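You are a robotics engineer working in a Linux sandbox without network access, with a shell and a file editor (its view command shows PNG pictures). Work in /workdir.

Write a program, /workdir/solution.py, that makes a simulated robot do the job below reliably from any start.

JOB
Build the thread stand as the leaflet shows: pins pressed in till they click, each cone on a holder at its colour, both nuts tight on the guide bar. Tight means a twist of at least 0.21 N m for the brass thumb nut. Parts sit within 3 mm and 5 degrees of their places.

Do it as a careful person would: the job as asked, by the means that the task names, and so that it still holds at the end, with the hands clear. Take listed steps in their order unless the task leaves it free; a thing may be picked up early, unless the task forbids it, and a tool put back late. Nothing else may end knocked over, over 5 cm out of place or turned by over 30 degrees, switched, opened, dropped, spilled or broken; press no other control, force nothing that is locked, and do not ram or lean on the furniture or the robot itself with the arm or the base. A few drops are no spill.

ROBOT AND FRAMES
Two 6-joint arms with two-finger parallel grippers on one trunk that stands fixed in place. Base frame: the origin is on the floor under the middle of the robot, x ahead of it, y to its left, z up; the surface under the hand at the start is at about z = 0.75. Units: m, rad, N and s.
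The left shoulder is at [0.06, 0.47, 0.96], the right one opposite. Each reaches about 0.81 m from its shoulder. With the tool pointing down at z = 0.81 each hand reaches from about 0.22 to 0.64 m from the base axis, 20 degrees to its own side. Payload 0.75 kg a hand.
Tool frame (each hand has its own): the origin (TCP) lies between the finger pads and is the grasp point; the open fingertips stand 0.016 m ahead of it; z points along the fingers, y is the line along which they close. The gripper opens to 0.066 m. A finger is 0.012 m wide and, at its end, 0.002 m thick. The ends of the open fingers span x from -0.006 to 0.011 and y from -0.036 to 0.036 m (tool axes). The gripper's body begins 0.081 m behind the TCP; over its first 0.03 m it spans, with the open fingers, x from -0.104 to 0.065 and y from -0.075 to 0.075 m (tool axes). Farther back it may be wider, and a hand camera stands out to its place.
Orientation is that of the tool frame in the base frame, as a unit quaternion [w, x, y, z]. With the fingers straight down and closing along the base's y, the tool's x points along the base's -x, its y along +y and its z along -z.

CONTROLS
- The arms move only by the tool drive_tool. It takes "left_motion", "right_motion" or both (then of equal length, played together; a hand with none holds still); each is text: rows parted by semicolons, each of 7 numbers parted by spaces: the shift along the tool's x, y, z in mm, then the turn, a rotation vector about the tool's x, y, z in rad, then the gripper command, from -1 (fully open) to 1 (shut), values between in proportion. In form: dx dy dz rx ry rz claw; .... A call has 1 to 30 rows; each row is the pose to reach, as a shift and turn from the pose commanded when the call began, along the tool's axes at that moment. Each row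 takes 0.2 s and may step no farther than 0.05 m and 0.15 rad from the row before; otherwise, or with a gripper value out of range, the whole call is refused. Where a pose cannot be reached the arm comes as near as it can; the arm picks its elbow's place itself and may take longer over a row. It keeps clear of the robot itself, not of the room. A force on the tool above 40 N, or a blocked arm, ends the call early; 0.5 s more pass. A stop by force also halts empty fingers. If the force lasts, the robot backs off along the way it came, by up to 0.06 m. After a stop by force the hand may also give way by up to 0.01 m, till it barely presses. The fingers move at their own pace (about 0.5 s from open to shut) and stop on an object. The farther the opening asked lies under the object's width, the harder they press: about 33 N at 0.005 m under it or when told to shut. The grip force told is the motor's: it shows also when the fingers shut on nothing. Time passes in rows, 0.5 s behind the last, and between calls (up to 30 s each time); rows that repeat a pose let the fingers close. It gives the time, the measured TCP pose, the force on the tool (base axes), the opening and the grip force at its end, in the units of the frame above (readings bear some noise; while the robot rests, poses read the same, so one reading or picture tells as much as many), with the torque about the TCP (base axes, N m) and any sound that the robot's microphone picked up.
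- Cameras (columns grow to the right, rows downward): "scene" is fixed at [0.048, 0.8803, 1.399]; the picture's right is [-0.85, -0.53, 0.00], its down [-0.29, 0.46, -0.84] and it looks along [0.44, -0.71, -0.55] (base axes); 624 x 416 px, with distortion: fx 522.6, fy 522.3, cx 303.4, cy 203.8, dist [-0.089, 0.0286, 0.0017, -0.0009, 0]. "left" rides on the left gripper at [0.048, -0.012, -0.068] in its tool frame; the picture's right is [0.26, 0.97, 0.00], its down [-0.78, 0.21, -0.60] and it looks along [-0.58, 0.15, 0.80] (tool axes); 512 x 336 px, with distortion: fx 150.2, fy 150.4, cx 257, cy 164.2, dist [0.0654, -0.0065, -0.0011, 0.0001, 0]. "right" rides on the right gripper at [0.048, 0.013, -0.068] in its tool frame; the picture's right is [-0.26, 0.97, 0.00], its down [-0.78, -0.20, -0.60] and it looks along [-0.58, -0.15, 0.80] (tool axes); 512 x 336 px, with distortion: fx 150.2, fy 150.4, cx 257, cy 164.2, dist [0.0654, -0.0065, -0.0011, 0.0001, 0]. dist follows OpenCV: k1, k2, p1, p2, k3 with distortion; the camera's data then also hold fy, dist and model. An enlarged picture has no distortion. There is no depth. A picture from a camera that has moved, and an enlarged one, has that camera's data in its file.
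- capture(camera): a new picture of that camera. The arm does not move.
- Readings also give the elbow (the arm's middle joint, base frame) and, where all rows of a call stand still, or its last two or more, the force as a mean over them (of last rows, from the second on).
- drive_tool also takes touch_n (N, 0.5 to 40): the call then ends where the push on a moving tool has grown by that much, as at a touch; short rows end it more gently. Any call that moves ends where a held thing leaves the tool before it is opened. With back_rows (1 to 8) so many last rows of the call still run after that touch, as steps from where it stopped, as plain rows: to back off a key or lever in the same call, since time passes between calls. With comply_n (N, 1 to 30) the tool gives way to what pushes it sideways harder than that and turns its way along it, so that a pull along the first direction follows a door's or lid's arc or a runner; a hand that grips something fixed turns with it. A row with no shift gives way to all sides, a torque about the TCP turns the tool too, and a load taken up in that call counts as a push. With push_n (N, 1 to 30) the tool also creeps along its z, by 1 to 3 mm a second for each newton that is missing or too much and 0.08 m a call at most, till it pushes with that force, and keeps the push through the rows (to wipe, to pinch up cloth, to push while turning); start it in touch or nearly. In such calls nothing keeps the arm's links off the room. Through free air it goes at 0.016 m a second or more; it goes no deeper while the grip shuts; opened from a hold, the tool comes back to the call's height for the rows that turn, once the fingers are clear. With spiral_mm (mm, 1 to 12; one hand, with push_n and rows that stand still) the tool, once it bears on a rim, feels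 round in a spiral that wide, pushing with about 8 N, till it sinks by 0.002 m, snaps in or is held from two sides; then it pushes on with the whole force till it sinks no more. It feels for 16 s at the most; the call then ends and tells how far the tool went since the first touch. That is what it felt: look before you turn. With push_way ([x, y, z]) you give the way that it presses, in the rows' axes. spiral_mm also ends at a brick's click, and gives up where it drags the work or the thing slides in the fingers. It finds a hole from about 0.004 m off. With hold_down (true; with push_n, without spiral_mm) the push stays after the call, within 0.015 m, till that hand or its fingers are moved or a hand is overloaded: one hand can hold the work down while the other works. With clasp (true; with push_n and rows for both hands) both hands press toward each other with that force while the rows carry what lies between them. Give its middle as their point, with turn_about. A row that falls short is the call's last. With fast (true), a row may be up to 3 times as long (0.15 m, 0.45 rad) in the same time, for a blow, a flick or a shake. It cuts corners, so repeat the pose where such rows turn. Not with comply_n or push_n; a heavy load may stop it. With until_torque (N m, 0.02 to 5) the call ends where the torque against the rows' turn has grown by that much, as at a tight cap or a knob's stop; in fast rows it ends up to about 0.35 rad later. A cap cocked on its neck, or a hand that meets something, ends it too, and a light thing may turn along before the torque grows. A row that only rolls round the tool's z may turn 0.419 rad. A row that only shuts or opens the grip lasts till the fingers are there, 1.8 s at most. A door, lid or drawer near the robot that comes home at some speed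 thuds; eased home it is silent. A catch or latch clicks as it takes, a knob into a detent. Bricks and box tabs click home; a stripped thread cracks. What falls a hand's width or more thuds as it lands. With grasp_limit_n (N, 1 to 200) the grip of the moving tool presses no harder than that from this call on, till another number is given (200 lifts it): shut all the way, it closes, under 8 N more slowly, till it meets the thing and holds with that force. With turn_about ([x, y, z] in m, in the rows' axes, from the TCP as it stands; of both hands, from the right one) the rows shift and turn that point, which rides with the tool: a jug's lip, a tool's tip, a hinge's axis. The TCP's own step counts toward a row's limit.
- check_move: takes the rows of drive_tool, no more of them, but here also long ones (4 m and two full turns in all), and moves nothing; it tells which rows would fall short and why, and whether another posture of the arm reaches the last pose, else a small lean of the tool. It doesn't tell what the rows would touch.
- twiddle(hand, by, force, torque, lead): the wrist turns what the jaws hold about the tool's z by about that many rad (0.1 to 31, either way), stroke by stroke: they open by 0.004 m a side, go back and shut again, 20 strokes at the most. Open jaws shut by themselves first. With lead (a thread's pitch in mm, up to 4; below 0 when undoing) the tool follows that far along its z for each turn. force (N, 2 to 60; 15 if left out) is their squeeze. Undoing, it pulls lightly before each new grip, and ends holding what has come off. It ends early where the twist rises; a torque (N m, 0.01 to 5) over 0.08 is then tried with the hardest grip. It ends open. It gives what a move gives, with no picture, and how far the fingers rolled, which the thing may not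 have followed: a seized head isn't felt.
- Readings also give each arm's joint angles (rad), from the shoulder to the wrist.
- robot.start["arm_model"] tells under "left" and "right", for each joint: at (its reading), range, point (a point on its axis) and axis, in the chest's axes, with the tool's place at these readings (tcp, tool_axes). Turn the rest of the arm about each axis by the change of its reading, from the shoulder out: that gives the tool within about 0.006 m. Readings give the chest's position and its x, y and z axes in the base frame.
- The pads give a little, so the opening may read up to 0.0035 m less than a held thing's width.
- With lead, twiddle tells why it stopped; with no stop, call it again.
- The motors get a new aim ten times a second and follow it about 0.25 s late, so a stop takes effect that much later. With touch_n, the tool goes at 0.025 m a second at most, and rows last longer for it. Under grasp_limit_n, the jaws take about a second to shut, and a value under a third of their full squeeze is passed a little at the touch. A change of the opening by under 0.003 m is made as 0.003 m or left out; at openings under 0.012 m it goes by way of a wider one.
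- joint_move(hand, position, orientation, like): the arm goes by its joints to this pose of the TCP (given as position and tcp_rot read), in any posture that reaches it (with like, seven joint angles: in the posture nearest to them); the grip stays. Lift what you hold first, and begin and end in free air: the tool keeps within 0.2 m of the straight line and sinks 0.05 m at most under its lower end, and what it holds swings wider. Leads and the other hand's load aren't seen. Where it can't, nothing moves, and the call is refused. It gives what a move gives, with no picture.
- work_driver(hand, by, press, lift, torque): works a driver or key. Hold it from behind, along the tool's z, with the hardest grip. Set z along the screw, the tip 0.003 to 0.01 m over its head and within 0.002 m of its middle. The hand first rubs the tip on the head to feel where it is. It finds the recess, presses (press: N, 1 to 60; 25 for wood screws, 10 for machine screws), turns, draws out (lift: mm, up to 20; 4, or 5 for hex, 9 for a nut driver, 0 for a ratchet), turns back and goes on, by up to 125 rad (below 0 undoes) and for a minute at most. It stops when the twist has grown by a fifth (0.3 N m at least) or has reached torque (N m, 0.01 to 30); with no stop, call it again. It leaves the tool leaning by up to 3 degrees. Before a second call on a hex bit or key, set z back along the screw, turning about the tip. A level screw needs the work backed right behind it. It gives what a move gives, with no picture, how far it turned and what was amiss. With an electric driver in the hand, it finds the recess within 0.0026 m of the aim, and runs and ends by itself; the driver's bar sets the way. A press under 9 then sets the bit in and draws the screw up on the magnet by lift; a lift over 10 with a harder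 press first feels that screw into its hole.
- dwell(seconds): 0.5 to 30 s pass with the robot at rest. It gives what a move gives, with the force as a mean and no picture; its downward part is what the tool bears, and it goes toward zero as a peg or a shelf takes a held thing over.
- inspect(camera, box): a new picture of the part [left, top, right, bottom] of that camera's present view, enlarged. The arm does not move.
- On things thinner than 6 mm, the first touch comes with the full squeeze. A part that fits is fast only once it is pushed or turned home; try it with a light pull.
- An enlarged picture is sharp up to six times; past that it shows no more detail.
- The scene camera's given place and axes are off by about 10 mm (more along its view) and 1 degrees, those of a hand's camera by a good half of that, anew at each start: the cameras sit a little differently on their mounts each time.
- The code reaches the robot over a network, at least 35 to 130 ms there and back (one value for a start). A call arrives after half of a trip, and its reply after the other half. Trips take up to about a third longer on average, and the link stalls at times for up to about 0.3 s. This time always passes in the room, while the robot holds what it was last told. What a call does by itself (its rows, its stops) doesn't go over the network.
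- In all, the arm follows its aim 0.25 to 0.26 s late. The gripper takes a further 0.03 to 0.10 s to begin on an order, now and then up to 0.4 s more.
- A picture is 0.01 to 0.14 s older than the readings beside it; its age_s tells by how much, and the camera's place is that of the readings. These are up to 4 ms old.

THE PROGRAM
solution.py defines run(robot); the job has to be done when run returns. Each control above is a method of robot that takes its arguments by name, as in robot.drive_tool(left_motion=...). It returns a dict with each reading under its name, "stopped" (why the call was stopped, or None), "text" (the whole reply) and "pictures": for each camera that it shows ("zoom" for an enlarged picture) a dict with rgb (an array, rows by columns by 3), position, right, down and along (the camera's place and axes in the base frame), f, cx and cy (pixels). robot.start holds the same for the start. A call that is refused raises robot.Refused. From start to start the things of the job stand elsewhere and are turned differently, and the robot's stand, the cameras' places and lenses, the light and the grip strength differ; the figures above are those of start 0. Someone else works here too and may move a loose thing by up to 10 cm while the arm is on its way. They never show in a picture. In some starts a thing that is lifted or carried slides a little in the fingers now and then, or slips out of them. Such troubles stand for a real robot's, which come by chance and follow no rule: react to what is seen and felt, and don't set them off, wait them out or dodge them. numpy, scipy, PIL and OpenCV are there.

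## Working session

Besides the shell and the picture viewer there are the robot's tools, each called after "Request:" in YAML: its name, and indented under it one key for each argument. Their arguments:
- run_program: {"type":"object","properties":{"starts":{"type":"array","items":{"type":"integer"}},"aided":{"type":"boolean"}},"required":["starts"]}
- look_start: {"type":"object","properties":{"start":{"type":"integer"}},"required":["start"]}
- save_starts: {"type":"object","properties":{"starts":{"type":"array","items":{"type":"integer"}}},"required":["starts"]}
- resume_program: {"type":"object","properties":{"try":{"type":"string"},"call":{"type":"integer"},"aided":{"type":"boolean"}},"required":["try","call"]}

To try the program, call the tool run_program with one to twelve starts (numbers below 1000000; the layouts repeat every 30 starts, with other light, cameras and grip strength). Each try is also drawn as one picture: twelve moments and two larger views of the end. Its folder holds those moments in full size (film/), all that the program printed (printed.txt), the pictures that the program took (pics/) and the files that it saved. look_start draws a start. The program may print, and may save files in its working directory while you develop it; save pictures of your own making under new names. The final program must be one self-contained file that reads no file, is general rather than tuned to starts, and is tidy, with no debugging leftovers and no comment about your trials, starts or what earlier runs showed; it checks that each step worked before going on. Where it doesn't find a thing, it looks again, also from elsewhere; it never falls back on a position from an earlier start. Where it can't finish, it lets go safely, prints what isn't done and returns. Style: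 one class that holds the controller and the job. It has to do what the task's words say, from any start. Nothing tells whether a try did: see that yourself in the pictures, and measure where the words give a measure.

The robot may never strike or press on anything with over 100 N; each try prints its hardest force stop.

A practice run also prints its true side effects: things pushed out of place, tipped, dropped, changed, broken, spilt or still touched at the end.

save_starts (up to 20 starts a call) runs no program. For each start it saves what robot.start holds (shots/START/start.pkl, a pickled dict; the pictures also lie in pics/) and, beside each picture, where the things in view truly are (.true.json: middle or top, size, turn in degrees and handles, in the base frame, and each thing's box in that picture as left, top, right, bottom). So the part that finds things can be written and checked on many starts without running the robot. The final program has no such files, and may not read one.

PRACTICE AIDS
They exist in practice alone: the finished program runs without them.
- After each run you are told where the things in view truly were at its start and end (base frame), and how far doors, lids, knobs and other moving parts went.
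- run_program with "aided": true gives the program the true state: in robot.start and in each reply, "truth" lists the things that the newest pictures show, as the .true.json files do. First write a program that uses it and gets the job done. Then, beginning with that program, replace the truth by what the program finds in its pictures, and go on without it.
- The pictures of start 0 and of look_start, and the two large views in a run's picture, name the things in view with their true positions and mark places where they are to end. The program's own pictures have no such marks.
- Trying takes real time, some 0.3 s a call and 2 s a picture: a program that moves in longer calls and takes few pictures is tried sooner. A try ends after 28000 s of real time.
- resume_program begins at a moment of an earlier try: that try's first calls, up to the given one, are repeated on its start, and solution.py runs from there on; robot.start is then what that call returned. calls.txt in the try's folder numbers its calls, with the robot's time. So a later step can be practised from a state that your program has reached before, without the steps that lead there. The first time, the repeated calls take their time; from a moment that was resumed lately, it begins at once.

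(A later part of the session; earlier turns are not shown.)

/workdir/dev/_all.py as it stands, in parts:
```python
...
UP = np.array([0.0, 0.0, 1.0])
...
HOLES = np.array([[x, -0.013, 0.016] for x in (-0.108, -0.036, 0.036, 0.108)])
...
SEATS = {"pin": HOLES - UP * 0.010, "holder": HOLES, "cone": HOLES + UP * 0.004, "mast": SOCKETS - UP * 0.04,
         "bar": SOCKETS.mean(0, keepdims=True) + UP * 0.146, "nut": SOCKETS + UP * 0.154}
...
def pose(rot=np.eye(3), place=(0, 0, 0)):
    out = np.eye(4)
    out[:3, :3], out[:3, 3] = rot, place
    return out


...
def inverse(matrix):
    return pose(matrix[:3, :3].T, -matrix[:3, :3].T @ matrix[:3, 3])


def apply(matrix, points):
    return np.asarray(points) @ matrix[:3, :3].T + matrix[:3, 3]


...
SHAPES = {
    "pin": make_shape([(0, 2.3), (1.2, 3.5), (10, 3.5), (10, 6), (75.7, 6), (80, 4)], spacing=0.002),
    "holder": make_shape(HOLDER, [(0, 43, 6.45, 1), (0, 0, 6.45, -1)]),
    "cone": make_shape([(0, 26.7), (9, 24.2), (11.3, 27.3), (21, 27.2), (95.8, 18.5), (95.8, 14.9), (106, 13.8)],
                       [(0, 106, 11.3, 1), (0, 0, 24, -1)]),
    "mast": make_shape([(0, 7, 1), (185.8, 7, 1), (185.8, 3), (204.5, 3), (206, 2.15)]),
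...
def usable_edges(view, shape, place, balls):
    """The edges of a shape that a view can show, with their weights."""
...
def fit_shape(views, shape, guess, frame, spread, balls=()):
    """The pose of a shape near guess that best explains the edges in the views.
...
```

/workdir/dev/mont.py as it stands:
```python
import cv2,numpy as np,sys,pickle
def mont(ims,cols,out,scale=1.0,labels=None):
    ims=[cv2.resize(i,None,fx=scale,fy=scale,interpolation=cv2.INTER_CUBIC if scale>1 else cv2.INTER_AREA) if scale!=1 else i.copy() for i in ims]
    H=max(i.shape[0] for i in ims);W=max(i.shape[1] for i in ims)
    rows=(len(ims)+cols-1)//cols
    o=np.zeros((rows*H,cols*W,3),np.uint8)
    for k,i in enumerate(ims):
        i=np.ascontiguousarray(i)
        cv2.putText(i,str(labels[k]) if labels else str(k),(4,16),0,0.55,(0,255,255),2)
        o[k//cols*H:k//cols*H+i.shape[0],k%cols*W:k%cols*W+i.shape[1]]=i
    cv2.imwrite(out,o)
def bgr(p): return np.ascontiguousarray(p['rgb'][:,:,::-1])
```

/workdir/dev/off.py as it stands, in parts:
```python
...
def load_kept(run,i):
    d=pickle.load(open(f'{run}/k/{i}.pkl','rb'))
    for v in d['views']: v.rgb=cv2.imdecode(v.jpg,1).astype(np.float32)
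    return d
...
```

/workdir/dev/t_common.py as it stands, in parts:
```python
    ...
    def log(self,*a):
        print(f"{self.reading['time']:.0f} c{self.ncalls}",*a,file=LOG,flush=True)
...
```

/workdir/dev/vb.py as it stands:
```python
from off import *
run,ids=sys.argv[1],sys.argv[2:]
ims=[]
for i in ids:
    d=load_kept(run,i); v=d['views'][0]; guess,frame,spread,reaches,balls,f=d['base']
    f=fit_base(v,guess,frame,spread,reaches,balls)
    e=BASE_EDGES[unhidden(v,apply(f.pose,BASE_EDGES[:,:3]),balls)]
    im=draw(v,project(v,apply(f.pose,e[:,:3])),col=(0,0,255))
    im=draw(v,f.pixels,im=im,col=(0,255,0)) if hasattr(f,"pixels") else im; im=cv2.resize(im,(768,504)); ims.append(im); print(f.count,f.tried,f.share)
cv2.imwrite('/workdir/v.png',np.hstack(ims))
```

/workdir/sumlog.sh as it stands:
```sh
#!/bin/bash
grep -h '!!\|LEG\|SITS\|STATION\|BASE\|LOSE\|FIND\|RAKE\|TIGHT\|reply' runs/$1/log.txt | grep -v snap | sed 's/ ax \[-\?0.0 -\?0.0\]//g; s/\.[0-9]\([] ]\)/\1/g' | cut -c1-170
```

View /workdir/v.png

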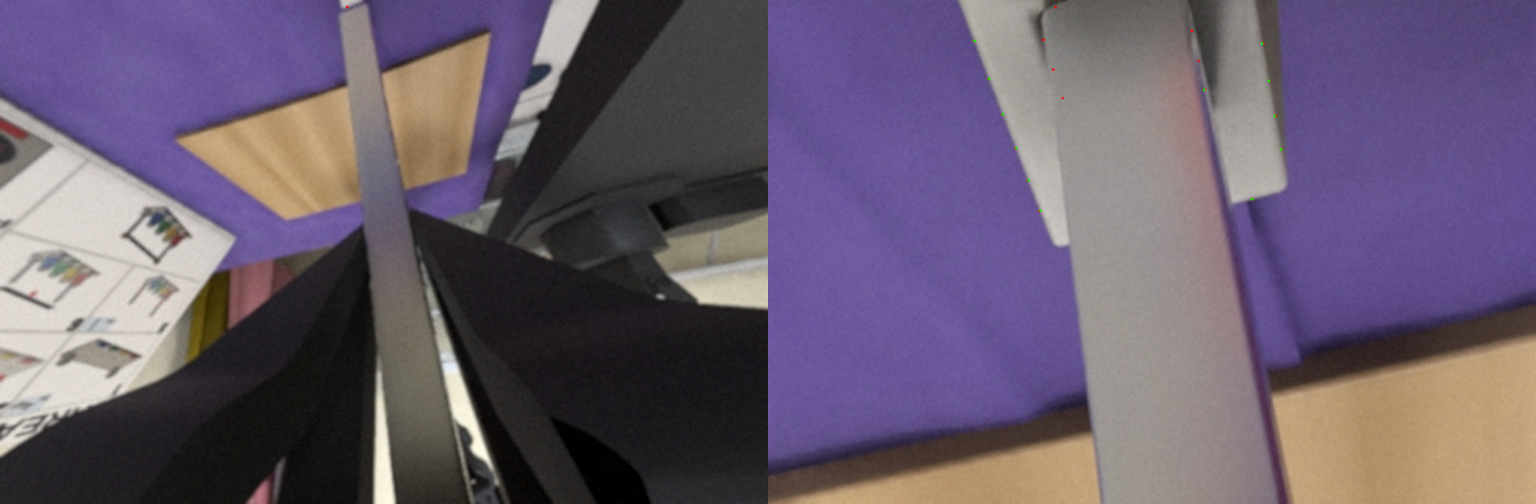

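```bash
cd /workdir && awk '/c325 ADVANCE/,0' runs/073_start338/log.txt | grep -v 'base n' | cut -c1-135 | sed -n 1,62p
```

```text
480 c325 ADVANCE holder 2
480 c325  LEG holder [498.0 179.4 758.6] ax [0.0 0.0] yaw 0 cost 3.3 left grasp 34 [-45 15 0] to 2 [358.9 -30.3 766.1] ax [0.0 -0.2] ya
485 c326     travel left [0.486 0.191 0.896] [-45 15 0] err [-1.8 0.9 0.4] [0.2 0.4 -0.0] F [8 -4 -1] gap 0.0558
485 c328       #111 holder [499.5 179.5 760.9] ax [-0.3 -0.1] yaw 0 sh 0.90 mv [1.5 0.1 2.3]
485 c328       #112 holder [499.5 179.5 760.9] ax [-0.3 -0.2] yaw 0 sh 0.91 mv [1.5 0.1 2.3]
486 c329     move err [0.4 1.3 -0.7] [0.0 0.2 -0.0] F [-0 0 2] gap 0.0558
486 c330       #113 holder [499.5 179.6 760.3] ax [-0.3 -0.1] yaw 0 sh 0.91 mv [-0.0 0.1 -0.6]
486 c330       #114 holder [499.5 179.6 760.3] ax [-0.2 -0.2] yaw 2 sh 0.90 mv [-0.0 0.1 -0.6]
489 c331     move err [1.3 -0.0 -0.3] [-0.0 0.1 -0.0] F [-5 4 2] gap 0.0558
490 c332     move err [1.4 -0.2 -0.9] [-0.1 -0.1 0.0] F [6 -4 -3] gap 0.0558
490 c333     move err [-0.3 -0.1 -0.9] [0.2 -0.1 0.1] F [7 -6 -4] gap 0.0558
492 c334     grip [497.0 180.1 793.5] F [7 -4 -1] gap 0.0343
493 c335     move err [-0.3 -0.8 1.5] [-0.0 -0.2 -0.1] F [1 -1 -4] gap 0.0343
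493 c336       #115 holder [498.3 178.5 791.0] ax [-0.6 -0.4] yaw -45 sh 0.94 mv [0.9 -0.7 -0.6]
497 c337     travel left [0.358 -0.029 0.884] [-58 15 0] err [0.4 -1.4 -0.3] [-0.0 0.1 0.1] F [-0 -2 1] gap 0.0343
497 c339       #117 holder [359.5 -32.3 848.9] ax [-0.0 -0.2] yaw -57 sh 0.88 mv [0.3 -0.3 -0.9]
498 c340     move err [-0.2 -1.8 2.1] [-0.3 0.2 0.2] F [4 -6 1] gap 0.0343
502 c341    peck 1.8 err [2.9 -0.3 -1.8] [-0.4 -0.6 -0.3] F [2 -3 9] gap 0.0343
502 c342       #118 holder [361.9 -31.2 835.1] ax [-0.5 0.4] yaw -58 sh 0.88 mv [-0.4 -0.0 1.0]
505 c343    peck 1.5 err [0.0 -1.5 -1.5] [-0.6 -0.2 -0.1] F [-2 4 8] gap 0.0343
505 c344       #119 holder [359.7 -33.4 834.3] ax [-3.4 5.9] yaw -58 sh 0.93 mv [1.2 -1.5 -0.0]
509 c345    peck 0.9 err [0.5 -2.0 -0.9] [-0.6 -0.7 0.0] F [2 -5 12] gap 0.0343
509 c346       #120 holder [360.3 -34.6 834.8] ax [-0.8 1.0] yaw -58 sh 0.92 mv [0.2 -0.4 -0.2]
512 c347    peck 0.8 err [2.5 -1.1 -0.8] [-0.7 -0.4 0.3] F [3 -5 12] gap 0.0343
512 c348       #121 holder [362.8 -30.7 835.6] ax [-0.4 0.6] yaw -58 sh 0.89 mv [0.1 0.2 0.5]
516 c349    peck 1.2 err [1.2 -1.3 -1.2] [-0.4 -0.4 0.2] F [3 -4 11] gap 0.0343
516 c350       #122 holder [359.6 -34.1 834.2] ax [-4.0 6.0] yaw -58 sh 0.90 mv [0.9 -1.6 -0.5]
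519 c351    peck 1.7 err [0.5 -0.3 -1.7] [-0.3 -0.1 0.1] F [-1 0 8] gap 0.0343
519 c352       #123 holder [362.0 -33.3 834.8] ax [-2.2 3.5] yaw -58 sh 0.87 mv [0.6 -1.1 0.6]
523 c353    peck 0.7 err [1.2 -2.6 -0.7] [-1.0 -0.2 -0.1] F [-6 10 6] gap 0.0343
523 c354       #124 holder [360.1 -32.0 835.2] ax [-1.0 2.3] yaw -58 sh 0.90 mv [0.3 -0.4 0.1]
527 c355    peck 8.6 err [-0.6 1.8 -8.6] [-1.7 -1.3 0.1] F [-5 11 2] gap 0.0343
527 c356       #125 holder [363.7 -39.7 826.7] ax [-7.3 11.5] yaw -58 sh 0.41 mv [5.6 -7.8 -0.5]
527 c356       #126 holder [363.3 -38.4 829.8] ax [-16.7 24.1] yaw -59 sh 0.95 mv [5.2 -6.5 2.7]
530 c357    reply drive_tool ['stopped in row 10 (left hand): the force on the tool passed its limit at 40 N (the readings are from aft
530 c357 !! Setback a move was cut short: stopped in row 10 (left hand): the force on the tool passed its limit at 40 N (the readings a
532 c358     move err [-0.6 -0.6 8.5] [-0.8 -0.6 -0.1] F [8 -15 0] gap 0.037
536 c359     travel left [0.365 -0.040 0.880] [-57 -33 -1] err [-1.7 -0.3 -3.2] [-28.4 -17.1 1.4] F [4 -5 -0] gap 0.037
536 c361       #128 holder [362.6 -43.3 845.9] ax [-13.2 27.5] yaw -56 sh 0.37 mv [-4.1 3.0 0.2]
536 c361       #129 holder [373.2 -56.8 855.3] ax [-26.1 37.5] yaw -51 sh 0.43 mv [6.5 -10.5 9.7]
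538 c362     move err [-2.8 4.9 -4.3] [-27.1 -16.6 1.3] F [-7 12 -1] gap 0.037
542 c363    peck 6.1 err [-0.9 1.7 -6.1] [-27.7 -16.7 1.5] F [-5 10 3] gap 0.037
542 c364       #130 holder [362.9 -41.1 829.6] ax [-12.3 26.2] yaw -57 sh 0.34 mv [-4.1 3.3 1.5]
542 c364       #131 holder [362.6 -41.0 831.8] ax [-13.5 26.2] yaw -55 sh 0.43 mv [-4.3 3.5 3.7]
545 c365    reply drive_tool ['stopped in row 9 (left hand): the force on the tool passed its limit at 42 N (the readings are from afte
545 c365 !! Setback a move was cut short: stopped in row 9 (left hand): the force on the tool passed its limit at 42 N (the readings ar
547 c366     move err [-0.4 0.5 4.9] [-0.4 -0.2 0.2] F [7 -12 -0] gap 0.037
551 c367     travel left [0.365 -0.040 0.879] [-57 -33 -1] err [2.2 1.2 4.9] [-29.2 -17.3 1.8] F [-1 3 1] gap 0.037
551 c369       #133 holder [367.4 -42.8 853.3] ax [-13.5 26.7] yaw -57 sh 0.35 mv [-3.0 2.9 0.1]
551 c369       #134 holder [366.4 -41.3 862.0] ax [-17.4 26.5] yaw -52 sh 0.40 mv [-4.1 4.4 8.8]
554 c370     move err [-1.8 6.0 -8.3] [-27.2 -16.5 1.8] F [-5 8 -1] gap 0.037
557 c371    peck 2.7 err [2.1 -0.4 -2.7] [-28.6 -17.3 1.5] F [2 -2 1] gap 0.037
557 c372       #135 holder [366.0 -43.8 834.9] ax [-13.8 28.3] yaw -56 sh 0.48 mv [-4.3 3.4 3.0]
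557 c372       #136 holder [365.8 -42.3 839.3] ax [-15.9 26.3] yaw -54 sh 0.43 mv [-4.4 4.8 7.4]
561 c373    peck 6.5 err [-0.6 2.8 -6.5] [-27.8 -16.7 -0.0] F [-7 12 1] gap 0.0366
561 c374       #137 holder [365.2 -41.0 826.0] ax [-17.8 25.0] yaw -55 sh 0.38 mv [-0.2 -0.2 0.1]
561 c374       #138 holder [365.2 -40.4 829.0] ax [-14.1 25.5] yaw -59 sh 0.41 mv [-0.2 0.4 3.1]
564 c375    reply drive_tool ['stopped in row 10 (left hand): the force on the tool passed its limit at 45 N (the readings are from aft
564 c375 !! Setback a move was cut short: stopped in row 10 (left hand): the force on the tool passed its limit at 45 N (the readings a
566 c376     move err [0.1 -2.5 6.7] [-1.3 -0.7 0.0] F [8 -14 0] gap 0.038
572 c377     travel left [0.427 0.369 0.804] [-55 -32 3] err [-0.5 3.7 1.2] [0.3 0.3 0.5] F [-0 0 3] gap 0.038
572 c378       #139 holder [419.5 381.8 784.4] ax [3.3 -0.2] yaw -58 sh 0.41 mv [0.2 -1.9 3.2]
```

```bash
cd /workdir && awk '/c325 ADVANCE/,0' runs/073_start338/log.txt | grep 'base n\|SITS\|LOWERED\|ADVANCE\|LEG\|peck\|holder \[' | cut -c1-135 | sed -n '1,9p;40,75p'; cd dev; python vb.py ../runs/073_start338 116
```

```text
480 c325 ADVANCE holder 2
480 c325  LEG holder [498.0 179.4 758.6] ax [0.0 0.0] yaw 0 cost 3.3 left grasp 34 [-45 15 0] to 2 [358.9 -30.3 766.1] ax [0.0 -0.2] ya
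485 c328       #111 holder [499.5 179.5 760.9] ax [-0.3 -0.1] yaw 0 sh 0.90 mv [1.5 0.1 2.3]
485 c328       #112 holder [499.5 179.5 760.9] ax [-0.3 -0.2] yaw 0 sh 0.91 mv [1.5 0.1 2.3]
486 c330       #113 holder [499.5 179.6 760.3] ax [-0.3 -0.1] yaw 0 sh 0.91 mv [-0.0 0.1 -0.6]
486 c330       #114 holder [499.5 179.6 760.3] ax [-0.2 -0.2] yaw 2 sh 0.90 mv [-0.0 0.1 -0.6]
493 c336       #115 holder [498.3 178.5 791.0] ax [-0.6 -0.4] yaw -45 sh 0.94 mv [0.9 -0.7 -0.6]
497 c338       #116 base n 53 sh 1.00 mv [0.2 -0.3 -0.1 0.0 0.0 -0.0]
497 c339       #117 holder [359.5 -32.3 848.9] ax [-0.0 -0.2] yaw -57 sh 0.88 mv [0.3 -0.3 -0.9]
561 c374       #137 holder [365.2 -41.0 826.0] ax [-17.8 25.0] yaw -55 sh 0.38 mv [-0.2 -0.2 0.1]
561 c374       #138 holder [365.2 -40.4 829.0] ax [-14.1 25.5] yaw -59 sh 0.41 mv [-0.2 0.4 3.1]
572 c378       #139 holder [419.5 381.8 784.4] ax [3.3 -0.2] yaw -58 sh 0.41 mv [0.2 -1.9 3.2]
572 c378       #140 holder [420.1 381.2 787.1] ax [2.7 -1.3] yaw -58 sh 0.45 mv [0.9 -2.5 5.8]
576 c380 ADVANCE holder 2
576 c380  LEG holder [499.5 179.6 760.3] ax [-0.3 -0.1] yaw 0 cost 3.3 left grasp 34 [-45 15 0] to 2 [358.8 -31.1 765.7] ax [-0.0 -0.1]
621 c402 ADVANCE holder 2
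621 c402  LEG holder [417.5 177.9 758.2] ax [0.0 0.0] yaw 0 cost 3.5 left grasp 34 [45 15 0] to 2 [358.8 -31.1 765.7] ax [-0.0 -0.1] ya
628 c405       #143 holder [418.6 178.0 760.1] ax [-0.4 -0.2] yaw 0 sh 0.95 mv [1.1 0.1 1.9]
628 c405       #144 holder [418.6 178.0 760.1] ax [-0.4 -0.2] yaw 2 sh 0.93 mv [1.1 0.1 1.9]
630 c407       #145 holder [418.7 178.6 760.1] ax [-0.4 -0.2] yaw 0 sh 0.92 mv [0.0 0.5 -0.0]
630 c407       #146 holder [418.7 178.6 760.1] ax [-0.4 -0.2] yaw 4 sh 0.91 mv [0.0 0.6 -0.0]
637 c413       #147 holder [420.5 177.2 789.5] ax [-0.7 -0.0] yaw 45 sh 0.93 mv [-0.5 1.4 -0.8]
644 c415       #148 base n 54 sh 0.92 mv [-0.1 0.5 0.1 0.1 0.0 0.0]
644 c416       #149 holder [356.0 -33.3 847.0] ax [0.0 0.1] yaw -58 sh 0.92 mv [-1.1 -0.9 -0.9]
648 c418    peck 0.2 err [2.4 -1.1 -0.2] [-0.7 -0.5 0.2] F [0 1 7] gap 0.034
648 c419       #150 holder [362.5 -33.9 836.4] ax [-3.7 5.8] yaw -57 sh 0.90 mv [1.1 -1.6 0.6]
652 c420    peck 0.2 err [1.4 -0.3 -0.2] [-0.5 -0.2 -0.1] F [-3 6 8] gap 0.034
652 c421       #151 holder [360.9 -32.9 836.1] ax [-4.6 7.5] yaw -58 sh 0.85 mv [1.3 -2.3 0.3]
656 c422    peck -0.9 err [0.1 -0.4 0.9] [-0.5 -0.3 0.2] F [-3 6 2] gap 0.034
656 c423       #152 holder [359.5 -33.2 837.3] ax [-1.4 2.4] yaw -59 sh 0.84 mv [0.4 -0.6 0.3]
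659 c424    peck 0.8 err [1.5 -2.7 -0.8] [-1.2 -0.6 0.1] F [4 -7 10] gap 0.034
659 c425       #153 holder [363.5 -35.6 835.0] ax [-5.9 10.0] yaw -59 sh 0.93 mv [2.0 -2.8 -0.2]
663 c426    peck 7.9 err [-1.2 2.7 -7.9] [-9.2 -5.5 0.2] F [-5 10 2] gap 0.0343
663 c427       #154 holder [360.6 -36.6 828.8] ax [-10.5 16.7] yaw -57 sh 0.94 mv [1.5 -2.8 1.4]
666 c428   LOWERED holder [-1.4 3.5 -1.9]
670 c432       #155 base n 128 sh 1.00 mv [0.1 -0.3 -0.0 0.2 0.0 0.0]
670 c433       #156 holder [359.6 -30.7 766.3] ax [-0.3 -0.2] yaw -58 sh 0.86 mv [0.8 0.1 0.4]
670 c433       #157 holder [359.6 -30.8 766.2] ax [-0.3 -0.2] yaw -57 sh 0.85 mv [0.8 0.1 0.3]
670 c433   SITS holder True [0.1 -0.8 0.4] ax [-0.0 0.3] yaw -150
670 c433 ADVANCE holder 3
670 c433  LEG holder [421.1 392.7 753.2] ax [0.0 0.0] yaw 0 cost 3.3 left grasp 34 [-15 5 -0] to 3 [356.4 41.1 766.2] ax [0.0 -0.2] yaw
675 c436       #158 holder [421.6 393.5 753.3] ax [-0.4 -0.0] yaw 0 sh 0.90 mv [0.5 0.9 0.2]
675 c436       #159 holder [421.5 393.5 753.4] ax [-0.4 -0.0] yaw 1 sh 0.93 mv [0.5 0.9 0.2]
677 c438       #160 holder [421.3 394.1 753.1] ax [-0.4 -0.1] yaw 0 sh 0.88 mv [-0.2 0.6 -0.3]
677 c438       #161 holder [421.3 394.1 753.1] ax [-0.4 -0.1] yaw -0 sh 0.88 mv [-0.2 0.5 -0.3]
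53 53 1.0
```

View /workdir/v.png

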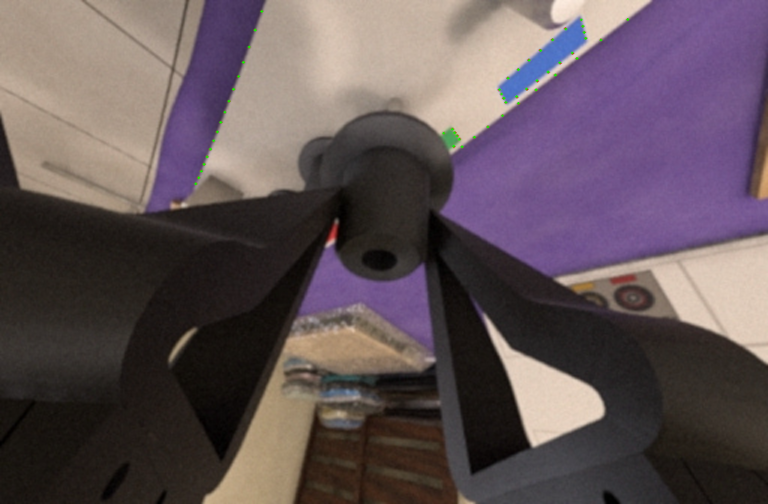

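```bash
cd /workdir && ls runs/073_start338 runs/073_start338/film | head -40; awk '/ADVANCE pin/{p=1} /ADVANCE holder/{p=0} p' runs/073_start338/log.txt | grep 'ADVANCE\|PRESS\|STUCK\|LEG\|!!\|reply' | cut -c1-150
```

```text
runs/073_start338:
calls.txt
cp
film
film.png
k
log.txt
pics
printed.txt
solution.py
start.pkl

runs/073_start338/film:
00_0s.png
01_51s.png
02_108s.png
03_161s.png
04_235s.png
05_326s.png
06_456s.png
07_629s.png
08_864s.png
09_1013s.png
10_1184s.png
11_1362s.png
151 c67 ADVANCE pin 3
151 c67  LEG pin [400.2 -274.0 760.0] ax [0.0 0.0] yaw -81 cost 3.3 right grasp 64 [-51 20 0] to 3 [356.1 41.3 756.0] ax [0.0 0.0] yaw 62
189 c96   PRESS False err [0.2 0.4 4.6] [-0.0 0.2 0.1] F [-2 -4 13] gap 0.0106
189 c98   STUCK IN False [5.5]
194 c101 ADVANCE pin 3
213 c113    reply drive_tool ['heard: snap']
213 c113   PRESS True err [-0.9 1.5 -0.1] [0.3 0.4 -0.2] F [-2 3 18] gap 0.0
214 c114 ADVANCE pin 2
214 c114  LEG pin [407.2 -318.5 760.0] ax [0.0 0.0] yaw -81 cost 3.3 right grasp 64 [-51 20 0] to 2 [358.7 -30.7 755.8] ax [-0.3 -0.2] yaw 62
259 c152   PRESS False err [-0.4 0.5 3.1] [0.0 0.1 0.4] F [-4 -4 16] gap 0.0106
259 c154   STUCK IN False [4.5]
264 c157 ADVANCE pin 2
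278 c170    reply drive_tool ['heard: snap']
278 c170   PRESS True err [0.2 0.1 2.4] [-0.2 0.2 0.0] F [-5 -9 22] gap 0.0
280 c171 ADVANCE pin 1
280 c171  LEG pin [414.3 -362.9 760.0] ax [0.0 0.0] yaw -81 cost 3.5 right grasp 64 [-66 20 0] to 1 [360.7 -102.9 755.5] ax [-0.0 -0.3] yaw 77
320 c203   PRESS False err [-0.3 0.8 3.9] [-0.1 0.2 0.0] F [2 4 12] gap 0.0106
320 c205   STUCK IN False [4.1]
324 c208 ADVANCE pin 1
336 c219    reply drive_tool ['heard: snap']
336 c219   PRESS True err [-0.1 0.2 2.3] [-0.1 0.3 -0.1] F [-4 -4 18] gap 0.0
337 c220 ADVANCE pin 0
337 c220  LEG pin [421.3 -407.4 760.0] ax [0.0 0.0] yaw -81 cost 4.6 right grasp 60 [-96 38 0] to 0 [362.8 -175.1 755.8] ax [0.1 -0.1] yaw 152
391 c259   PRESS False err [-1.8 -0.1 3.2] [-0.0 -0.3 0.2] F [3 1 15] gap 0.0106
391 c261   STUCK IN False [4.5]
395 c264 ADVANCE pin 0
411 c276    reply drive_tool ['heard: snap', 'stopped in row 2 (right hand): the force on the tool passed its limit at 40 N (the readings are from aft
411 c276 !! Setback a move was cut short: stopped in row 2 (right hand): the force on the tool passed its limit at 40 N (the readings are from after t
411 c276   PRESS True err [-0.5 -0.5 2.7] [-0.5 0.3 0.2] F [2 1 0] gap 0.0
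```

```bash
cd /workdir && awk '/c157 ADVANCE/{p=1} /c171 ADVANCE/{p=0} p' runs/073_start338/log.txt | cut -c1-130; grep -n 'ADVANCE cone' -A14 runs/073_start338/log.txt | grep 'ADVANCE\|peck' | cut -c1-110 | head; grep -c peck runs/073_*/log.txt; python - <<'E'
import re,glob
for f in sorted(glob.glob('runs/07[0-3]_*/log.txt')):
    cur=None;out=[]
    for l in open(f):
        m=re.search(r'ADVANCE (\w+) (\d)',l)
        if m: cur=[m.group(1)[0]+m.group(2),0]; out.append(cur)
        elif ' peck ' in l and cur: cur[1]+=1
    print(f[5:17],' '.join(f'{a}:{n}' for a,n in out if a[0] in 'hcn' and n))
E
```

```text
264 c157 ADVANCE pin 2
266 c158     travel right [0.359 -0.031 0.879] [60 -0 0] err [0.7 -0.3 0.9] [0.1 -0.2 0.2] F [-5 -8 -1] gap 0.0317
266 c159       #51 base n 122 sh 0.96 mv [-0.9 -0.2 -0.1 0.3 -0.0 -0.5]
266 c160       #52 pin [358.2 -30.6 760.9] ax [0.0 0.8] yaw 62 sh 0.94 mv [-0.1 0.3 0.0]
268 c161     grip [359.7 -31.0 879.9] F [-4 -6 -0] gap 0.0
270 c162     move err [-0.7 -1.4 -1.0] [-0.2 0.2 0.0] F [2 2 2] gap 0.0
270 c163     move err [0.2 0.3 -0.9] [0.0 0.0 0.0] F [-2 -3 1] gap 0.0
273 c165      press 9 lead [0.0 -1.5] err [0.1 0.2 6.6] [0.0 0.0 0.2] F [5 8 6] gap 0.0
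274 c166      press 14 lead [0.0 -1.6] err [0.1 -0.5 6.6] [0.1 -0.1 -0.1] F [5 7 10] gap 0.0
275 c167      press 19 lead [-0.0 -1.3] err [-0.8 -1.6 6.7] [-0.0 -0.1 0.0] F [4 7 12] gap 0.0
276 c168      press 24 lead [0.5 -0.3] err [0.3 -0.0 6.5] [-0.2 0.2 0.0] F [-4 -5 16] gap 0.0
277 c169      press 29 lead [0.3 -0.3] err [-0.6 -1.1 6.3] [-0.2 0.2 0.0] F [4 6 16] gap 0.0
278 c170    reply drive_tool ['heard: snap']
278 c170      press 34 lead [0.7 0.3] err [0.2 0.1 2.4] [-0.2 0.2 0.0] F [-5 -9 22] gap 0.0
278 c170   PRESS True err [0.2 0.1 2.4] [-0.2 0.2 0.0] F [-5 -9 22] gap 0.0
280 c171     move err [0.5 -0.5 1.5] [-0.0 0.1 -0.1] F [-1 0 -4] gap 0.0
553:699 c454 ADVANCE cone 0
566-722 c467    peck 15.6 err [-0.1 1.8 -15.6] [1.0 0.1 0.3] F [-3 9 0] gap 0.0413
583:732 c480 ADVANCE cone 1
597-759 c496    peck 8.9 err [-0.5 1.4 -8.9] [0.2 0.0 0.3] F [0 -3 1] gap 0.0406
614:769 c509 ADVANCE cone 2
644:799 c534 ADVANCE cone 3
658-818 c547    peck 7.6 err [0.9 0.6 -7.6] [0.1 -0.0 -0.0] F [1 -1 2] gap 0.0406
runs/073_start332/log.txt:21
runs/073_start338/log.txt:37
runs/073_start339/log.txt:15
runs/073_start340/log.txt:30
runs/073_start342/log.txt:34
runs/073_start345/log.txt:25
070_start314 
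071_start306 
072_start306 
073_start332 h3:1 h2:2 h1:1 h0:1 c3:1 c2:1 c1:1 c0:1 n0:1 n1:1
073_start338 h0:1 h1:1 h2:11 h2:5 h3:1 c0:1 c1:1 c2:1 c3:1 n1:1 n0:1
073_start339 h3:1 h2:1 h1:1 h0:1 c3:1 c2:1 c1:1 c0:1 n0:1 n1:1
073_start340 h3:12 h2:1 h1:1 h0:1 c3:1 c2:1 c1:1 c0:1 n0:2 n1:1
073_start342 h3:1 h2:1 h1:1 h0:1 c3:1 c2:1 c1:1 c0:1 n0:3 n1:1
073_start345 h3:1 h2:1 h1:1 h0:1 c3:1 c2:1 c1:1 c0:1 n0:1 n1:1
```

```bash
cd /workdir && awk '/ADVANCE holder 3/{p=1} /ADVANCE holder 2/{p=0} p' runs/073_start340/log.txt | cut -c1-120 | sed -n '10,50p'; awk '/ADVANCE cone 2/{p=1} /ADVANCE cone 3/{p=0} p' runs/073_start338/log.txt | cut -c1-120 | sed -n '14,24p'; grep -n '"holder"' src/a2_shapes.py src/a1_head.py | head
```

```text
502 c327     move err [-0.7 0.4 0.0] [0.1 0.1 0.1] F [-6 -12 1] gap 0.0559
503 c328     grip [334.0 175.7 793.8] F [-2 -3 1] gap 0.0328
505 c329     move err [1.0 0.1 0.6] [-0.3 -0.3 -0.2] F [4 7 -4] gap 0.0328
505 c330       #106 holder [335.0 176.7 790.6] ax [-0.4 -0.4] yaw 73 sh 0.96 mv [-0.2 0.8 0.2]
510 c331     travel right [0.327 -0.174 0.883] [152 35 -0] err [-0.0 -0.0 0.5] [0.2 0.1 0.0] F [2 1 2] gap 0.0325
510 c332       #107 base n 127 sh 0.79 mv [1.2 -0.3 -0.9 0.1 0.1 -0.2]
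510 c333       #108 holder [327.0 -173.8 848.3] ax [0.0 -0.4] yaw 149 sh 0.94 mv [0.4 -0.5 -1.4]
511 c334     move err [2.9 0.5 -0.2] [0.0 -0.4 -0.2] F [-5 -3 -0] gap 0.0325
514 c335    peck 0.7 err [-1.9 2.8 -0.7] [0.7 0.4 -0.2] F [1 -0 11] gap 0.0325
514 c336       #109 holder [324.9 -170.7 834.7] ax [2.1 -1.0] yaw 149 sh 0.95 mv [-0.5 -0.5 0.3]
517 c337    peck 1.6 err [-0.7 2.0 -1.6] [0.6 0.0 -0.1] F [1 -1 11] gap 0.0325
517 c338       #110 holder [323.9 -169.3 833.5] ax [8.5 -4.1] yaw 151 sh 0.94 mv [-2.3 1.1 0.0]
521 c339    peck 0.3 err [-0.2 3.3 -0.3] [0.9 -0.3 0.1] F [0 -1 14] gap 0.0322
521 c340       #111 holder [327.6 -170.6 834.8] ax [0.1 -1.5] yaw 150 sh 0.95 mv [-0.1 0.3 -0.0]
524 c341    peck 0.6 err [-1.0 3.3 -0.6] [1.0 -0.0 0.2] F [-2 -2 12] gap 0.0322
524 c342       #112 holder [327.3 -168.5 834.5] ax [0.2 -1.2] yaw 151 sh 0.96 mv [-0.3 -0.2 0.1]
527 c343    peck 0.3 err [0.4 2.5 -0.3] [0.7 -0.3 -0.1] F [3 1 14] gap 0.0322
527 c344       #113 holder [326.7 -170.8 834.9] ax [-0.7 -0.9] yaw 150 sh 0.93 mv [0.3 -0.0 0.1]
530 c345    peck -0.1 err [-0.0 1.5 0.1] [0.8 0.1 -0.1] F [-1 -2 12] gap 0.0322
530 c346       #114 holder [329.3 -172.5 834.9] ax [0.9 -1.3] yaw 150 sh 0.93 mv [0.1 0.0 -0.3]
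534 c347    peck 1.3 err [-0.2 2.8 -1.3] [0.7 -0.4 0.3] F [0 0 12] gap 0.0322
534 c348       #115 holder [327.2 -168.0 834.2] ax [-1.7 -0.5] yaw 150 sh 0.92 mv [0.1 0.2 0.3]
537 c349    peck 0.0 err [-0.0 1.4 -0.0] [0.9 0.1 -0.3] F [-2 -2 13] gap 0.0322
537 c350       #116 holder [326.5 -173.8 835.3] ax [-0.1 -0.9] yaw 150 sh 0.93 mv [0.1 -0.2 0.2]
540 c351    peck 0.3 err [-0.7 2.7 -0.3] [1.0 -0.0 -0.0] F [0 -1 14] gap 0.0322
540 c352       #117 holder [329.1 -169.0 834.6] ax [0.2 -1.2] yaw 150 sh 0.95 mv [-0.1 0.2 -0.1]
544 c353    peck 0.5 err [0.6 2.8 -0.5] [0.8 -0.3 -0.1] F [2 -0 14] gap 0.0322
544 c354       #118 holder [326.4 -169.5 834.7] ax [-3.0 -0.1] yaw 150 sh 0.93 mv [0.5 -0.3 0.0]
547 c355    peck -0.2 err [0.2 2.3 0.2] [1.0 -0.0 -0.2] F [1 0 16] gap 0.0322
547 c356       #119 holder [329.6 -173.2 835.1] ax [-0.1 -1.0] yaw 150 sh 0.92 mv [0.6 -0.1 -0.2]
550 c357    peck 6.8 err [-1.8 0.4 -6.8] [0.1 0.2 0.4] F [1 0 3] gap 0.0322
550 c358       #120 holder [326.2 -170.2 828.7] ax [0.3 -0.3] yaw 150 sh 0.94 mv [-0.3 -0.1 0.4]
553 c359     move err [-0.7 0.1 3.1] [0.6 0.4 0.1] F [-1 -2 13] gap 0.0322
553 c359   LOWERED holder [-0.7 0.1 0.1]
554 c360     move err [-0.0 -0.0 0.1] [-0.0 0.1 -0.2] F [3 2 9] gap 0.0322
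555 c361     grip [324.0 -172.4 798.0] F [2 1 3] gap 0.0564
557 c362     move err [0.2 -0.8 -0.3] [-0.2 0.1 -0.3] F [1 1 -4] gap 0.0564
557 c363       #121 base n 143 sh 0.74 mv [0.3 -0.3 -0.6 0.2 0.0 -0.0]
557 c364       #122 holder [327.5 -173.2 765.8] ax [0.3 -0.4] yaw 150 sh 0.93 mv [-0.2 0.4 0.3]
557 c364       #123 holder [327.5 -173.2 765.8] ax [0.3 -0.4] yaw 152 sh 0.93 mv [-0.2 0.4 0.4]
557 c364   SITS holder True [-0.4 -0.2 0.3] ax [0.1 0.2] yaw -120
787 c521       #195 cone [357.6 -31.7 847.4] ax [0.1 -0.2] yaw -58 sh 0.92 mv [-0.5 -0.6 -0.7]
788 c522     move err [-0.9 -0.8 -1.1] [0.0 0.0 0.0] F [0 0 1] gap 0.0399
792 c523    peck 8.5 err [-0.0 0.3 -8.5] [0.2 0.1 0.1] F [-1 1 0] gap 0.0399
792 c524       #196 cone [358.5 -30.0 827.0] ax [0.2 -0.4] yaw -59 sh 0.95 mv [-0.0 0.3 -0.0]
793 c525     move err [1.5 0.8 -0.1] [0.1 -0.1 0.4] F [1 -1 2] gap 0.0399
793 c526       #197 base n 51 sh 1.00 mv [0.5 -0.1 -0.1 0.1 0.0 0.2]
793 c527       #198 cone [360.0 -29.6 781.0] ax [0.1 -0.4] yaw -58 sh 0.94 mv [-0.1 -0.0 -0.5]
795 c528     move err [0.4 -0.4 -0.3] [0.1 0.1 0.1] F [0 -1 1] gap 0.0399
796 c529     move err [0.4 -1.0 2.4] [-0.1 -0.2 -0.0] F [1 -2 6] gap 0.0399
796 c529   LOWERED cone [0.4 -1.0 -0.6]
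796 c530     move err [0.0 0.0 0.0] [0.0 0.0 0.0] F [-3 6 5] gap 0.0399
src/a2_shapes.py:62:    "holder": make_shape(HOLDER, [(0, 43, 6.45, 1), (0, 0, 6.45, -1)]),
src/a2_shapes.py:74:HELD_SHAPES = {**SHAPES, "holder": make_shape([(1.016 * z - 0.35, 0.971 * r, 0, 1.013 * r) for z, r in HOLDER],
src/a1_head.py:46:SEATS = {"pin": HOLES - UP * 0.010, "holder": HOLES, "cone": HOLES + UP * 0.004, "mast": SOCKETS - UP * 0.04,
src/a1_head.py:54:         "holder": [(34, lean) for lean in (5, -5, 15, 25, 35, 45)],
src/a1_head.py:63:    ("holder", 34, 0, (65, 77, 88, 105, 125)),
src/a1_head.py:67:TURNS = {"pin": (90,), "holder": (33, 110), "cone": (96.7,), "mast": (90,), "bar": (), "nut": (20, 104)}
src/a1_head.py:74:    ("holder", 24, 0.033, 0.056, 0.03, 0.070, 0.62, 0.04),
```

```bash
cd /workdir/dev && cat > pinlean.py <<'E'
from off import *
import re
run=sys.argv[1]; L=open(run+'/log.txt').read().split('\n')
on=False
for l in L:
    if 'ADVANCE holder' in l: on=True; print(l)
    if 'ADVANCE cone' in l: break
    m=re.search(r'#(\d+) base n (\d+)',l)
    if on and m:
        d=load_kept(run,m.group(1)); v=d['views'][0]; guess,frame,spread,reaches,balls,f=d['base']
        out=[]
        for k in range(4):
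            P=f.pose@pose(place=SEATS['pin'][k]); fr=f.pose@pose(place=HOLES[k])
            b=np.array([x for x in balls if np.linalg.norm(x[:2]-P[:2,3])>0.004 or x[3]>0.008])
            e,_=usable_edges(v,SHAPES['pin'],P,b)
            top=(apply(inverse(P),e[:,:3])[:,2]>0.07).sum()
            if top<10: continue
            g=fit_shape([v],SHAPES['pin'],P,fr,(0.0003,0.0003,0.0005,0.05,0.05,0),b)
            out.append(f'{k}: tip {np.round(1000*(apply(g.pose,UP*.08)-apply(P,UP*.08)),1)} sh {g.share:.2f} d {np.linalg.norm(v.pose[:3,3]-P[:3,3]):.2f}')
        print('  ',m.group(1),v.arm.hand if hasattr(v.arm,'hand') else '',' | '.join(out))
E
python pinlean.py ../runs/073_start338; python pinlean.py ../runs/073_start340
```

```text
412 c277 ADVANCE holder 0
492 c319 ADVANCE holder 3Traceback (most recent call last):
  File "/workdir/dev/pinlean.py", line 20, in <module>
    print('  ',m.group(1),v.arm.hand if hasattr(v.arm,'hand') else '',' | '.join(out))
                                                ^^^^^
AttributeError: 'types.SimpleNamespace' object has no attribute 'arm'
Traceback (most recent call last):
  File "/workdir/dev/pinlean.py", line 20, in <module>
    print('  ',m.group(1),v.arm.hand if hasattr(v.arm,'hand') else '',' | '.join(out))
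                                                ^^^^^
AttributeError: 'types.SimpleNamespace' object has no attribute 'arm'
```

```bash
cd /workdir/dev && sed -i "s/,v.arm.hand if hasattr(v.arm,'hand') else '',/,/" pinlean.py && python pinlean.py ../runs/073_start338 | grep -v '^ *[0-9]* *$'; python pinlean.py ../runs/073_start340| grep -v '^ *[0-9]* *$'
```

```text
412 c277 ADVANCE holder 0
   94 0: tip [ 0.9 -1.9 -0.1] sh 0.79 d 0.18 | 1: tip [ 0.3 -0.3 -0.1] sh 0.94 d 0.21 | 2: tip [0.4 0.2 0.1] sh 0.92 d 0.25 | 3: tip [0.1 0.7 0.1] sh 0.82 d 0.30
   97 0: tip [-0.6  0.3  0.1] sh 0.53 d 0.15
442 c299 ADVANCE holder 1
   105 1: tip [ 0.6  6.6 -0.3] sh 0.47 d 0.19
   108 0: tip [-1.6  0.  -0.1] sh 0.45 d 0.19 | 1: tip [-0.8  1.2 -0.2] sh 0.57 d 0.15 | 2: tip [-0.3 -0.  -0.1] sh 0.96 d 0.13
480 c325 ADVANCE holder 2
   116 2: tip [-0.3  3.9 -0.1] sh 0.55 d 0.19 | 3: tip [-0.7 -0.2 -0. ] sh 0.85 d 0.19
   127 3: tip [-0.5 -0.2 -0. ] sh 0.93 d 0.19
   132 3: tip [-0.5 -0.1 -0. ] sh 0.94 d 0.20
576 c380 ADVANCE holder 2
621 c402 ADVANCE holder 2
   148 2: tip [ 1.3  2.3 -0. ] sh 0.26 d 0.19 | 3: tip [-0.4 -0.2 -0. ] sh 1.00 d 0.19
   155 1: tip [-0.6  0.8 -0. ] sh 0.57 d 0.19 | 2: tip [ 2.1 -1.4 -0. ] sh 0.81 d 0.16 | 3: tip [-0.4 -0.1 -0.1] sh 0.94 d 0.16
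670 c433 ADVANCE holder 3
   163 2: tip [ 1.3 -2.   0. ] sh 0.96 d 0.23
   166 0: tip [-0.8 -0.3 -0. ] sh 0.72 d 0.30 | 1: tip [-0.5  0.8 -0. ] sh 0.61 d 0.24 | 2: tip [ 1.4 -3.1  0.1] sh 0.67 d 0.19 | 3: tip [-0.4  0.4 -0. ] sh 0.78 d 0.16
492 c319 ADVANCE holder 3
   107 0: tip [-0.1  0.1  0.1] sh 0.78 d 0.31 | 1: tip [0.1 0.4 0.1] sh 0.87 d 0.25 | 2: tip [-0.4  0.4  0. ] sh 0.90 d 0.20 | 3: tip [-1.7 -1.4 -0. ] sh 0.76 d 0.17
   121 3: tip [-1.5  1.3  0.2] sh 0.48 d 0.14
557 c364 ADVANCE holder 2
   129 2: tip [-4.9  2.7 -0.2] sh 0.51 d 0.19
   132 1: tip [-0.   0.4 -0.1] sh 1.00 d 0.14 | 2: tip [ 0.1  1.  -0. ] sh 0.64 d 0.16 | 3: tip [-0.7 -0.6  0. ] sh 0.44 d 0.20
592 c390 ADVANCE holder 1
   140 0: tip [ 0.2  0.1 -0. ] sh 0.90 d 0.20
   143 0: tip [0.6 0.3 0.1] sh 0.89 d 0.16 | 1: tip [ 1.4 -0.8  0. ] sh 0.72 d 0.16 | 2: tip [ 0.3  0.2 -0. ] sh 0.70 d 0.19
618 c414 ADVANCE holder 0
   151 1: tip [ 0.9 -0.8  0. ] sh 0.80 d 0.23
   154 0: tip [-0.7  1.3 -0. ] sh 0.72 d 0.16 | 1: tip [ 0.7 -0.7  0. ] sh 0.68 d 0.19 | 2: tip [-0.3  0.1 -0. ] sh 0.75 d 0.24 | 3: tip [-1.4 -0.  -0. ] sh 0.82 d 0.30
```

```bash
cd /workdir && ./sumlog.sh 073_start345 | grep -v 'SITS.*True' | awk '/c5[0-9][0-9]|c[6-9][0-9][0-9]|c1[0-9][0-9][0-9]/' | cut -c1-150 | head -70
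```

```text
652 c506  LEG mast [362 -373 758] yaw -90 cost 6 right grasp 137 [90 15 0] to 1 [314 -55 765] ax [0 -0] yaw 89
700 c547  LEG mast [313 -55 765] ax [-0 0] yaw 89 cost 3 left grasp 132 [-91 23 0] to 0 [317 213 767] ax [0 -0] yaw -1
717 c554   LOSE mast grey 1 [315 -63 762] ax [-0 0] yaw 89
717 c554 !! Setback a mast does not come up with the fingers
740 c566   FIND mast 211 [369 -43 758] ax [-5 57] yaw 6
740 c568  LEG mast [362 -309 758] yaw -90 cost 6 right grasp 137 [-0 15 0] to 1 [313 -56 766] ax [0 0] yaw 89
797 c609  LEG mast [309 -52 764] ax [-0 0] yaw 88 cost 3 left grasp 137 [-92 15 0] to 0 [317 215 767] ax [0 -0] yaw -1
847 c649   SITS mast False [-1 5 -4] ax [0 -0] yaw 90
847 c651  LEG mast [321 218 761] ax [-0 -0] yaw -1 cost 3 left grasp 137 [-1 15 0] to 0 [316 216 766] ax [-0 0] yaw -1
884 c690  LEG mast [369 -43 758] ax [-5 57] yaw 6 cost 28 left grasp 95 [-84 -0 6] to None [450 -3 757] ax [0 57] yaw -153
891 c693 !! Setback the left arm does not reach [0.354 0.065 0.858]
895 c695  LEG mast [349 164 753] ax [5 -57] yaw 19 cost 28 left grasp 95 [-85 2 -10] to None [450 -3 757] ax [0 57] yaw 90
899 c700 !! Setback a mast lies otherwise than it seemed
903 c702  LEG mast [370 -54 766] ax [-5 56] yaw 117 cost 28 right grasp 91 [96 15 -2] to None [430 -143 757] ax [0 57] yaw 90
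914 c708 !! Setback a mast lies otherwise than it seemed
917 c710  LEG mast [348 146 758] ax [5 -57] yaw -4 None
917 c710   LOSE mast grey None [348 146 758] ax [5 -57] yaw -4
937 c720  LEG mast [351 142 756] ax [5 -57] yaw 4 cost 29 left grasp 95 [96 0 8] to None [542 262 757] ax [-40 -40] yaw -18
950 c724 !! Setback the left arm does not reach [0.366 0.046 0.859]
954 c726  LEG mast [366 -45 746] ax [-4 56] yaw -97 cost 33 left grasp 95 [-85 -5 1] to None [542 262 757] ax [-40 -40] yaw -18
987 c746  LEG mast [403 121 733] ax [39 39] yaw -119 cost 18 left grasp 101 [47 -20 4] to None [450 -70 750] yaw -90
1014 c762    reply drive_tool ['heard: thud']
1014 c763   LOSE mast grey None [451 -74 750] yaw -90
1014 c763 !! Setback a mast is not where it was
1039 c775   FIND mast 294 [446 -58 757] ax [5 57] yaw 175
1039 c775  LEG mast [446 -58 757] ax [5 57] yaw 175 cost 19 left grasp 101 [90 -34 10] to None [450 -70 750] yaw -90
1061 c779 !! Setback the left arm does not reach [0.366 0.176 0.827]
1065 c781  LEG mast [463 125 753] ax [-4 -57] yaw 163 cost 29 left grasp 95 [85 -2 -9] to None [542 262 757] ax [-40 -40] yaw -18
1088 c799  LEG mast [401 121 735] ax [40 38] yaw -137 cost 16 left grasp 102 [44 -30 -0] to None [450 -70 750] yaw -90
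1113 c814    reply drive_tool ['heard: thud']
1115 c816   LOSE mast grey None [450 -73 750] yaw -90
1115 c816 !! Setback a mast is not where it was
1138 c828   FIND mast 320 [419 -263 757] ax [0 57] yaw 179
1138 c828  LEG mast [419 -263 757] ax [0 57] yaw 179 cost 18 right grasp 102 [-88 42 -4] to None [320 -500 750] yaw 0
1181 c848  LEG mast [319 -500 748] yaw 2 cost 3 right grasp 137 [2 15 0] to 1 [311 -51 766] ax [-0 0] yaw 89
1227 c890  LEG bar [256 -244 768] yaw -90 cost 6 right grasp 13 [-90 30 0] to 0 [313 82 952] ax [0 0] yaw 89
1274 c919  LEG nut [309 -199 758] yaw -90 cost 11 right grasp 21 [45 -0 0] to None [400 -30 750] yaw 30
1298 c937  LEG nut [398 -30 750] yaw 0 cost 6 left grasp 21 [-90 20 0] to 0 [314 217 961] ax [0 -0] yaw -91
1431 c1010    reply drive_tool ['stopped in row 12 (left hand): the torque grew by the amount asked; the commanded pose is now the measured one']
1442 c1021   TIGHT 0.04 -2.47
1451 c1029    reply drive_tool ['stopped in row 3 (left hand): the torque grew by the amount asked; the commanded pose is now the measured one']
1462 c1042   TIGHT 0.02 -2.44
1469 c1049    reply drive_tool ['stopped in row 3 (left hand): the torque grew by the amount asked; the commanded pose is now the measured one']
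1478 c1059   TIGHT -0.11 -2.43
1484 c1064    reply drive_tool ['stopped in row 3 (left hand): the torque grew by the amount asked; the commanded pose is now the measured one']
1493 c1075   TIGHT 0.05 -2.40
1500 c1082    reply drive_tool ['stopped in row 3 (left hand): the torque grew by the amount asked; the commanded pose is now the measured one']
1511 c1093   TIGHT 0.06 -2.40
1516 c1098    reply drive_tool ['stopped in row 2 (left hand): the torque grew by the amount asked; the commanded pose is now the measured one']
1526 c1109   TIGHT 0.06 -2.40
1533 c1116    reply drive_tool ['stopped in row 3 (left hand): the torque grew by the amount asked; the commanded pose is now the measured one']
1537 c1119 !! Setback a nut does not come tight on the bar
1550 c1130    reply drive_tool ['stopped in row 2 (left hand): the torque grew by the amount asked; the commanded pose is now the measured one']
1561 c1143   TIGHT -0.05 -2.43
1568 c1149    reply drive_tool ['stopped in row 3 (left hand): the torque grew by the amount asked; the commanded pose is now the measured one']
1581 c1163   TIGHT 0.05 -2.35
1588 c1170    reply drive_tool ['stopped in row 3 (left hand): the torque grew by the amount asked; the commanded pose is now the measured one']
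1598 c1182   TIGHT 0.05 -2.35
1605 c1189    reply drive_tool ['stopped in row 2 (left hand): the torque grew by the amount asked; the commanded pose is now the measured one']
1616 c1202   TIGHT -0.09 -2.29
1622 c1207    reply drive_tool ['stopped in row 2 (left hand): the torque grew by the amount asked; the commanded pose is now the measured one']
1633 c1220   TIGHT -0.12 -2.30
1641 c1227    reply drive_tool ['stopped in row 2 (left hand): the torque grew by the amount asked; the commanded pose is now the measured one']
1652 c1240   TIGHT -0 -2.29
1658 c1245    reply drive_tool ['stopped in row 2 (left hand): the torque grew by the amount asked; the commanded pose is now the measured one']
1664 c1253   TIGHT 0.36 -2.66
1670 c1260  LEG nut [309 -259 758] yaw -90 cost 4 right grasp 21 [45 -0 0] to 1 [310 -51 960] ax [0 -0] yaw 89
1812 c1342   TIGHT 0.06 -2.49
1819 c1350    reply drive_tool ['stopped in row 2 (right hand): the torque grew by the amount asked; the commanded pose is now the measured one']
1832 c1365   TIGHT 0.36 -2.34
```

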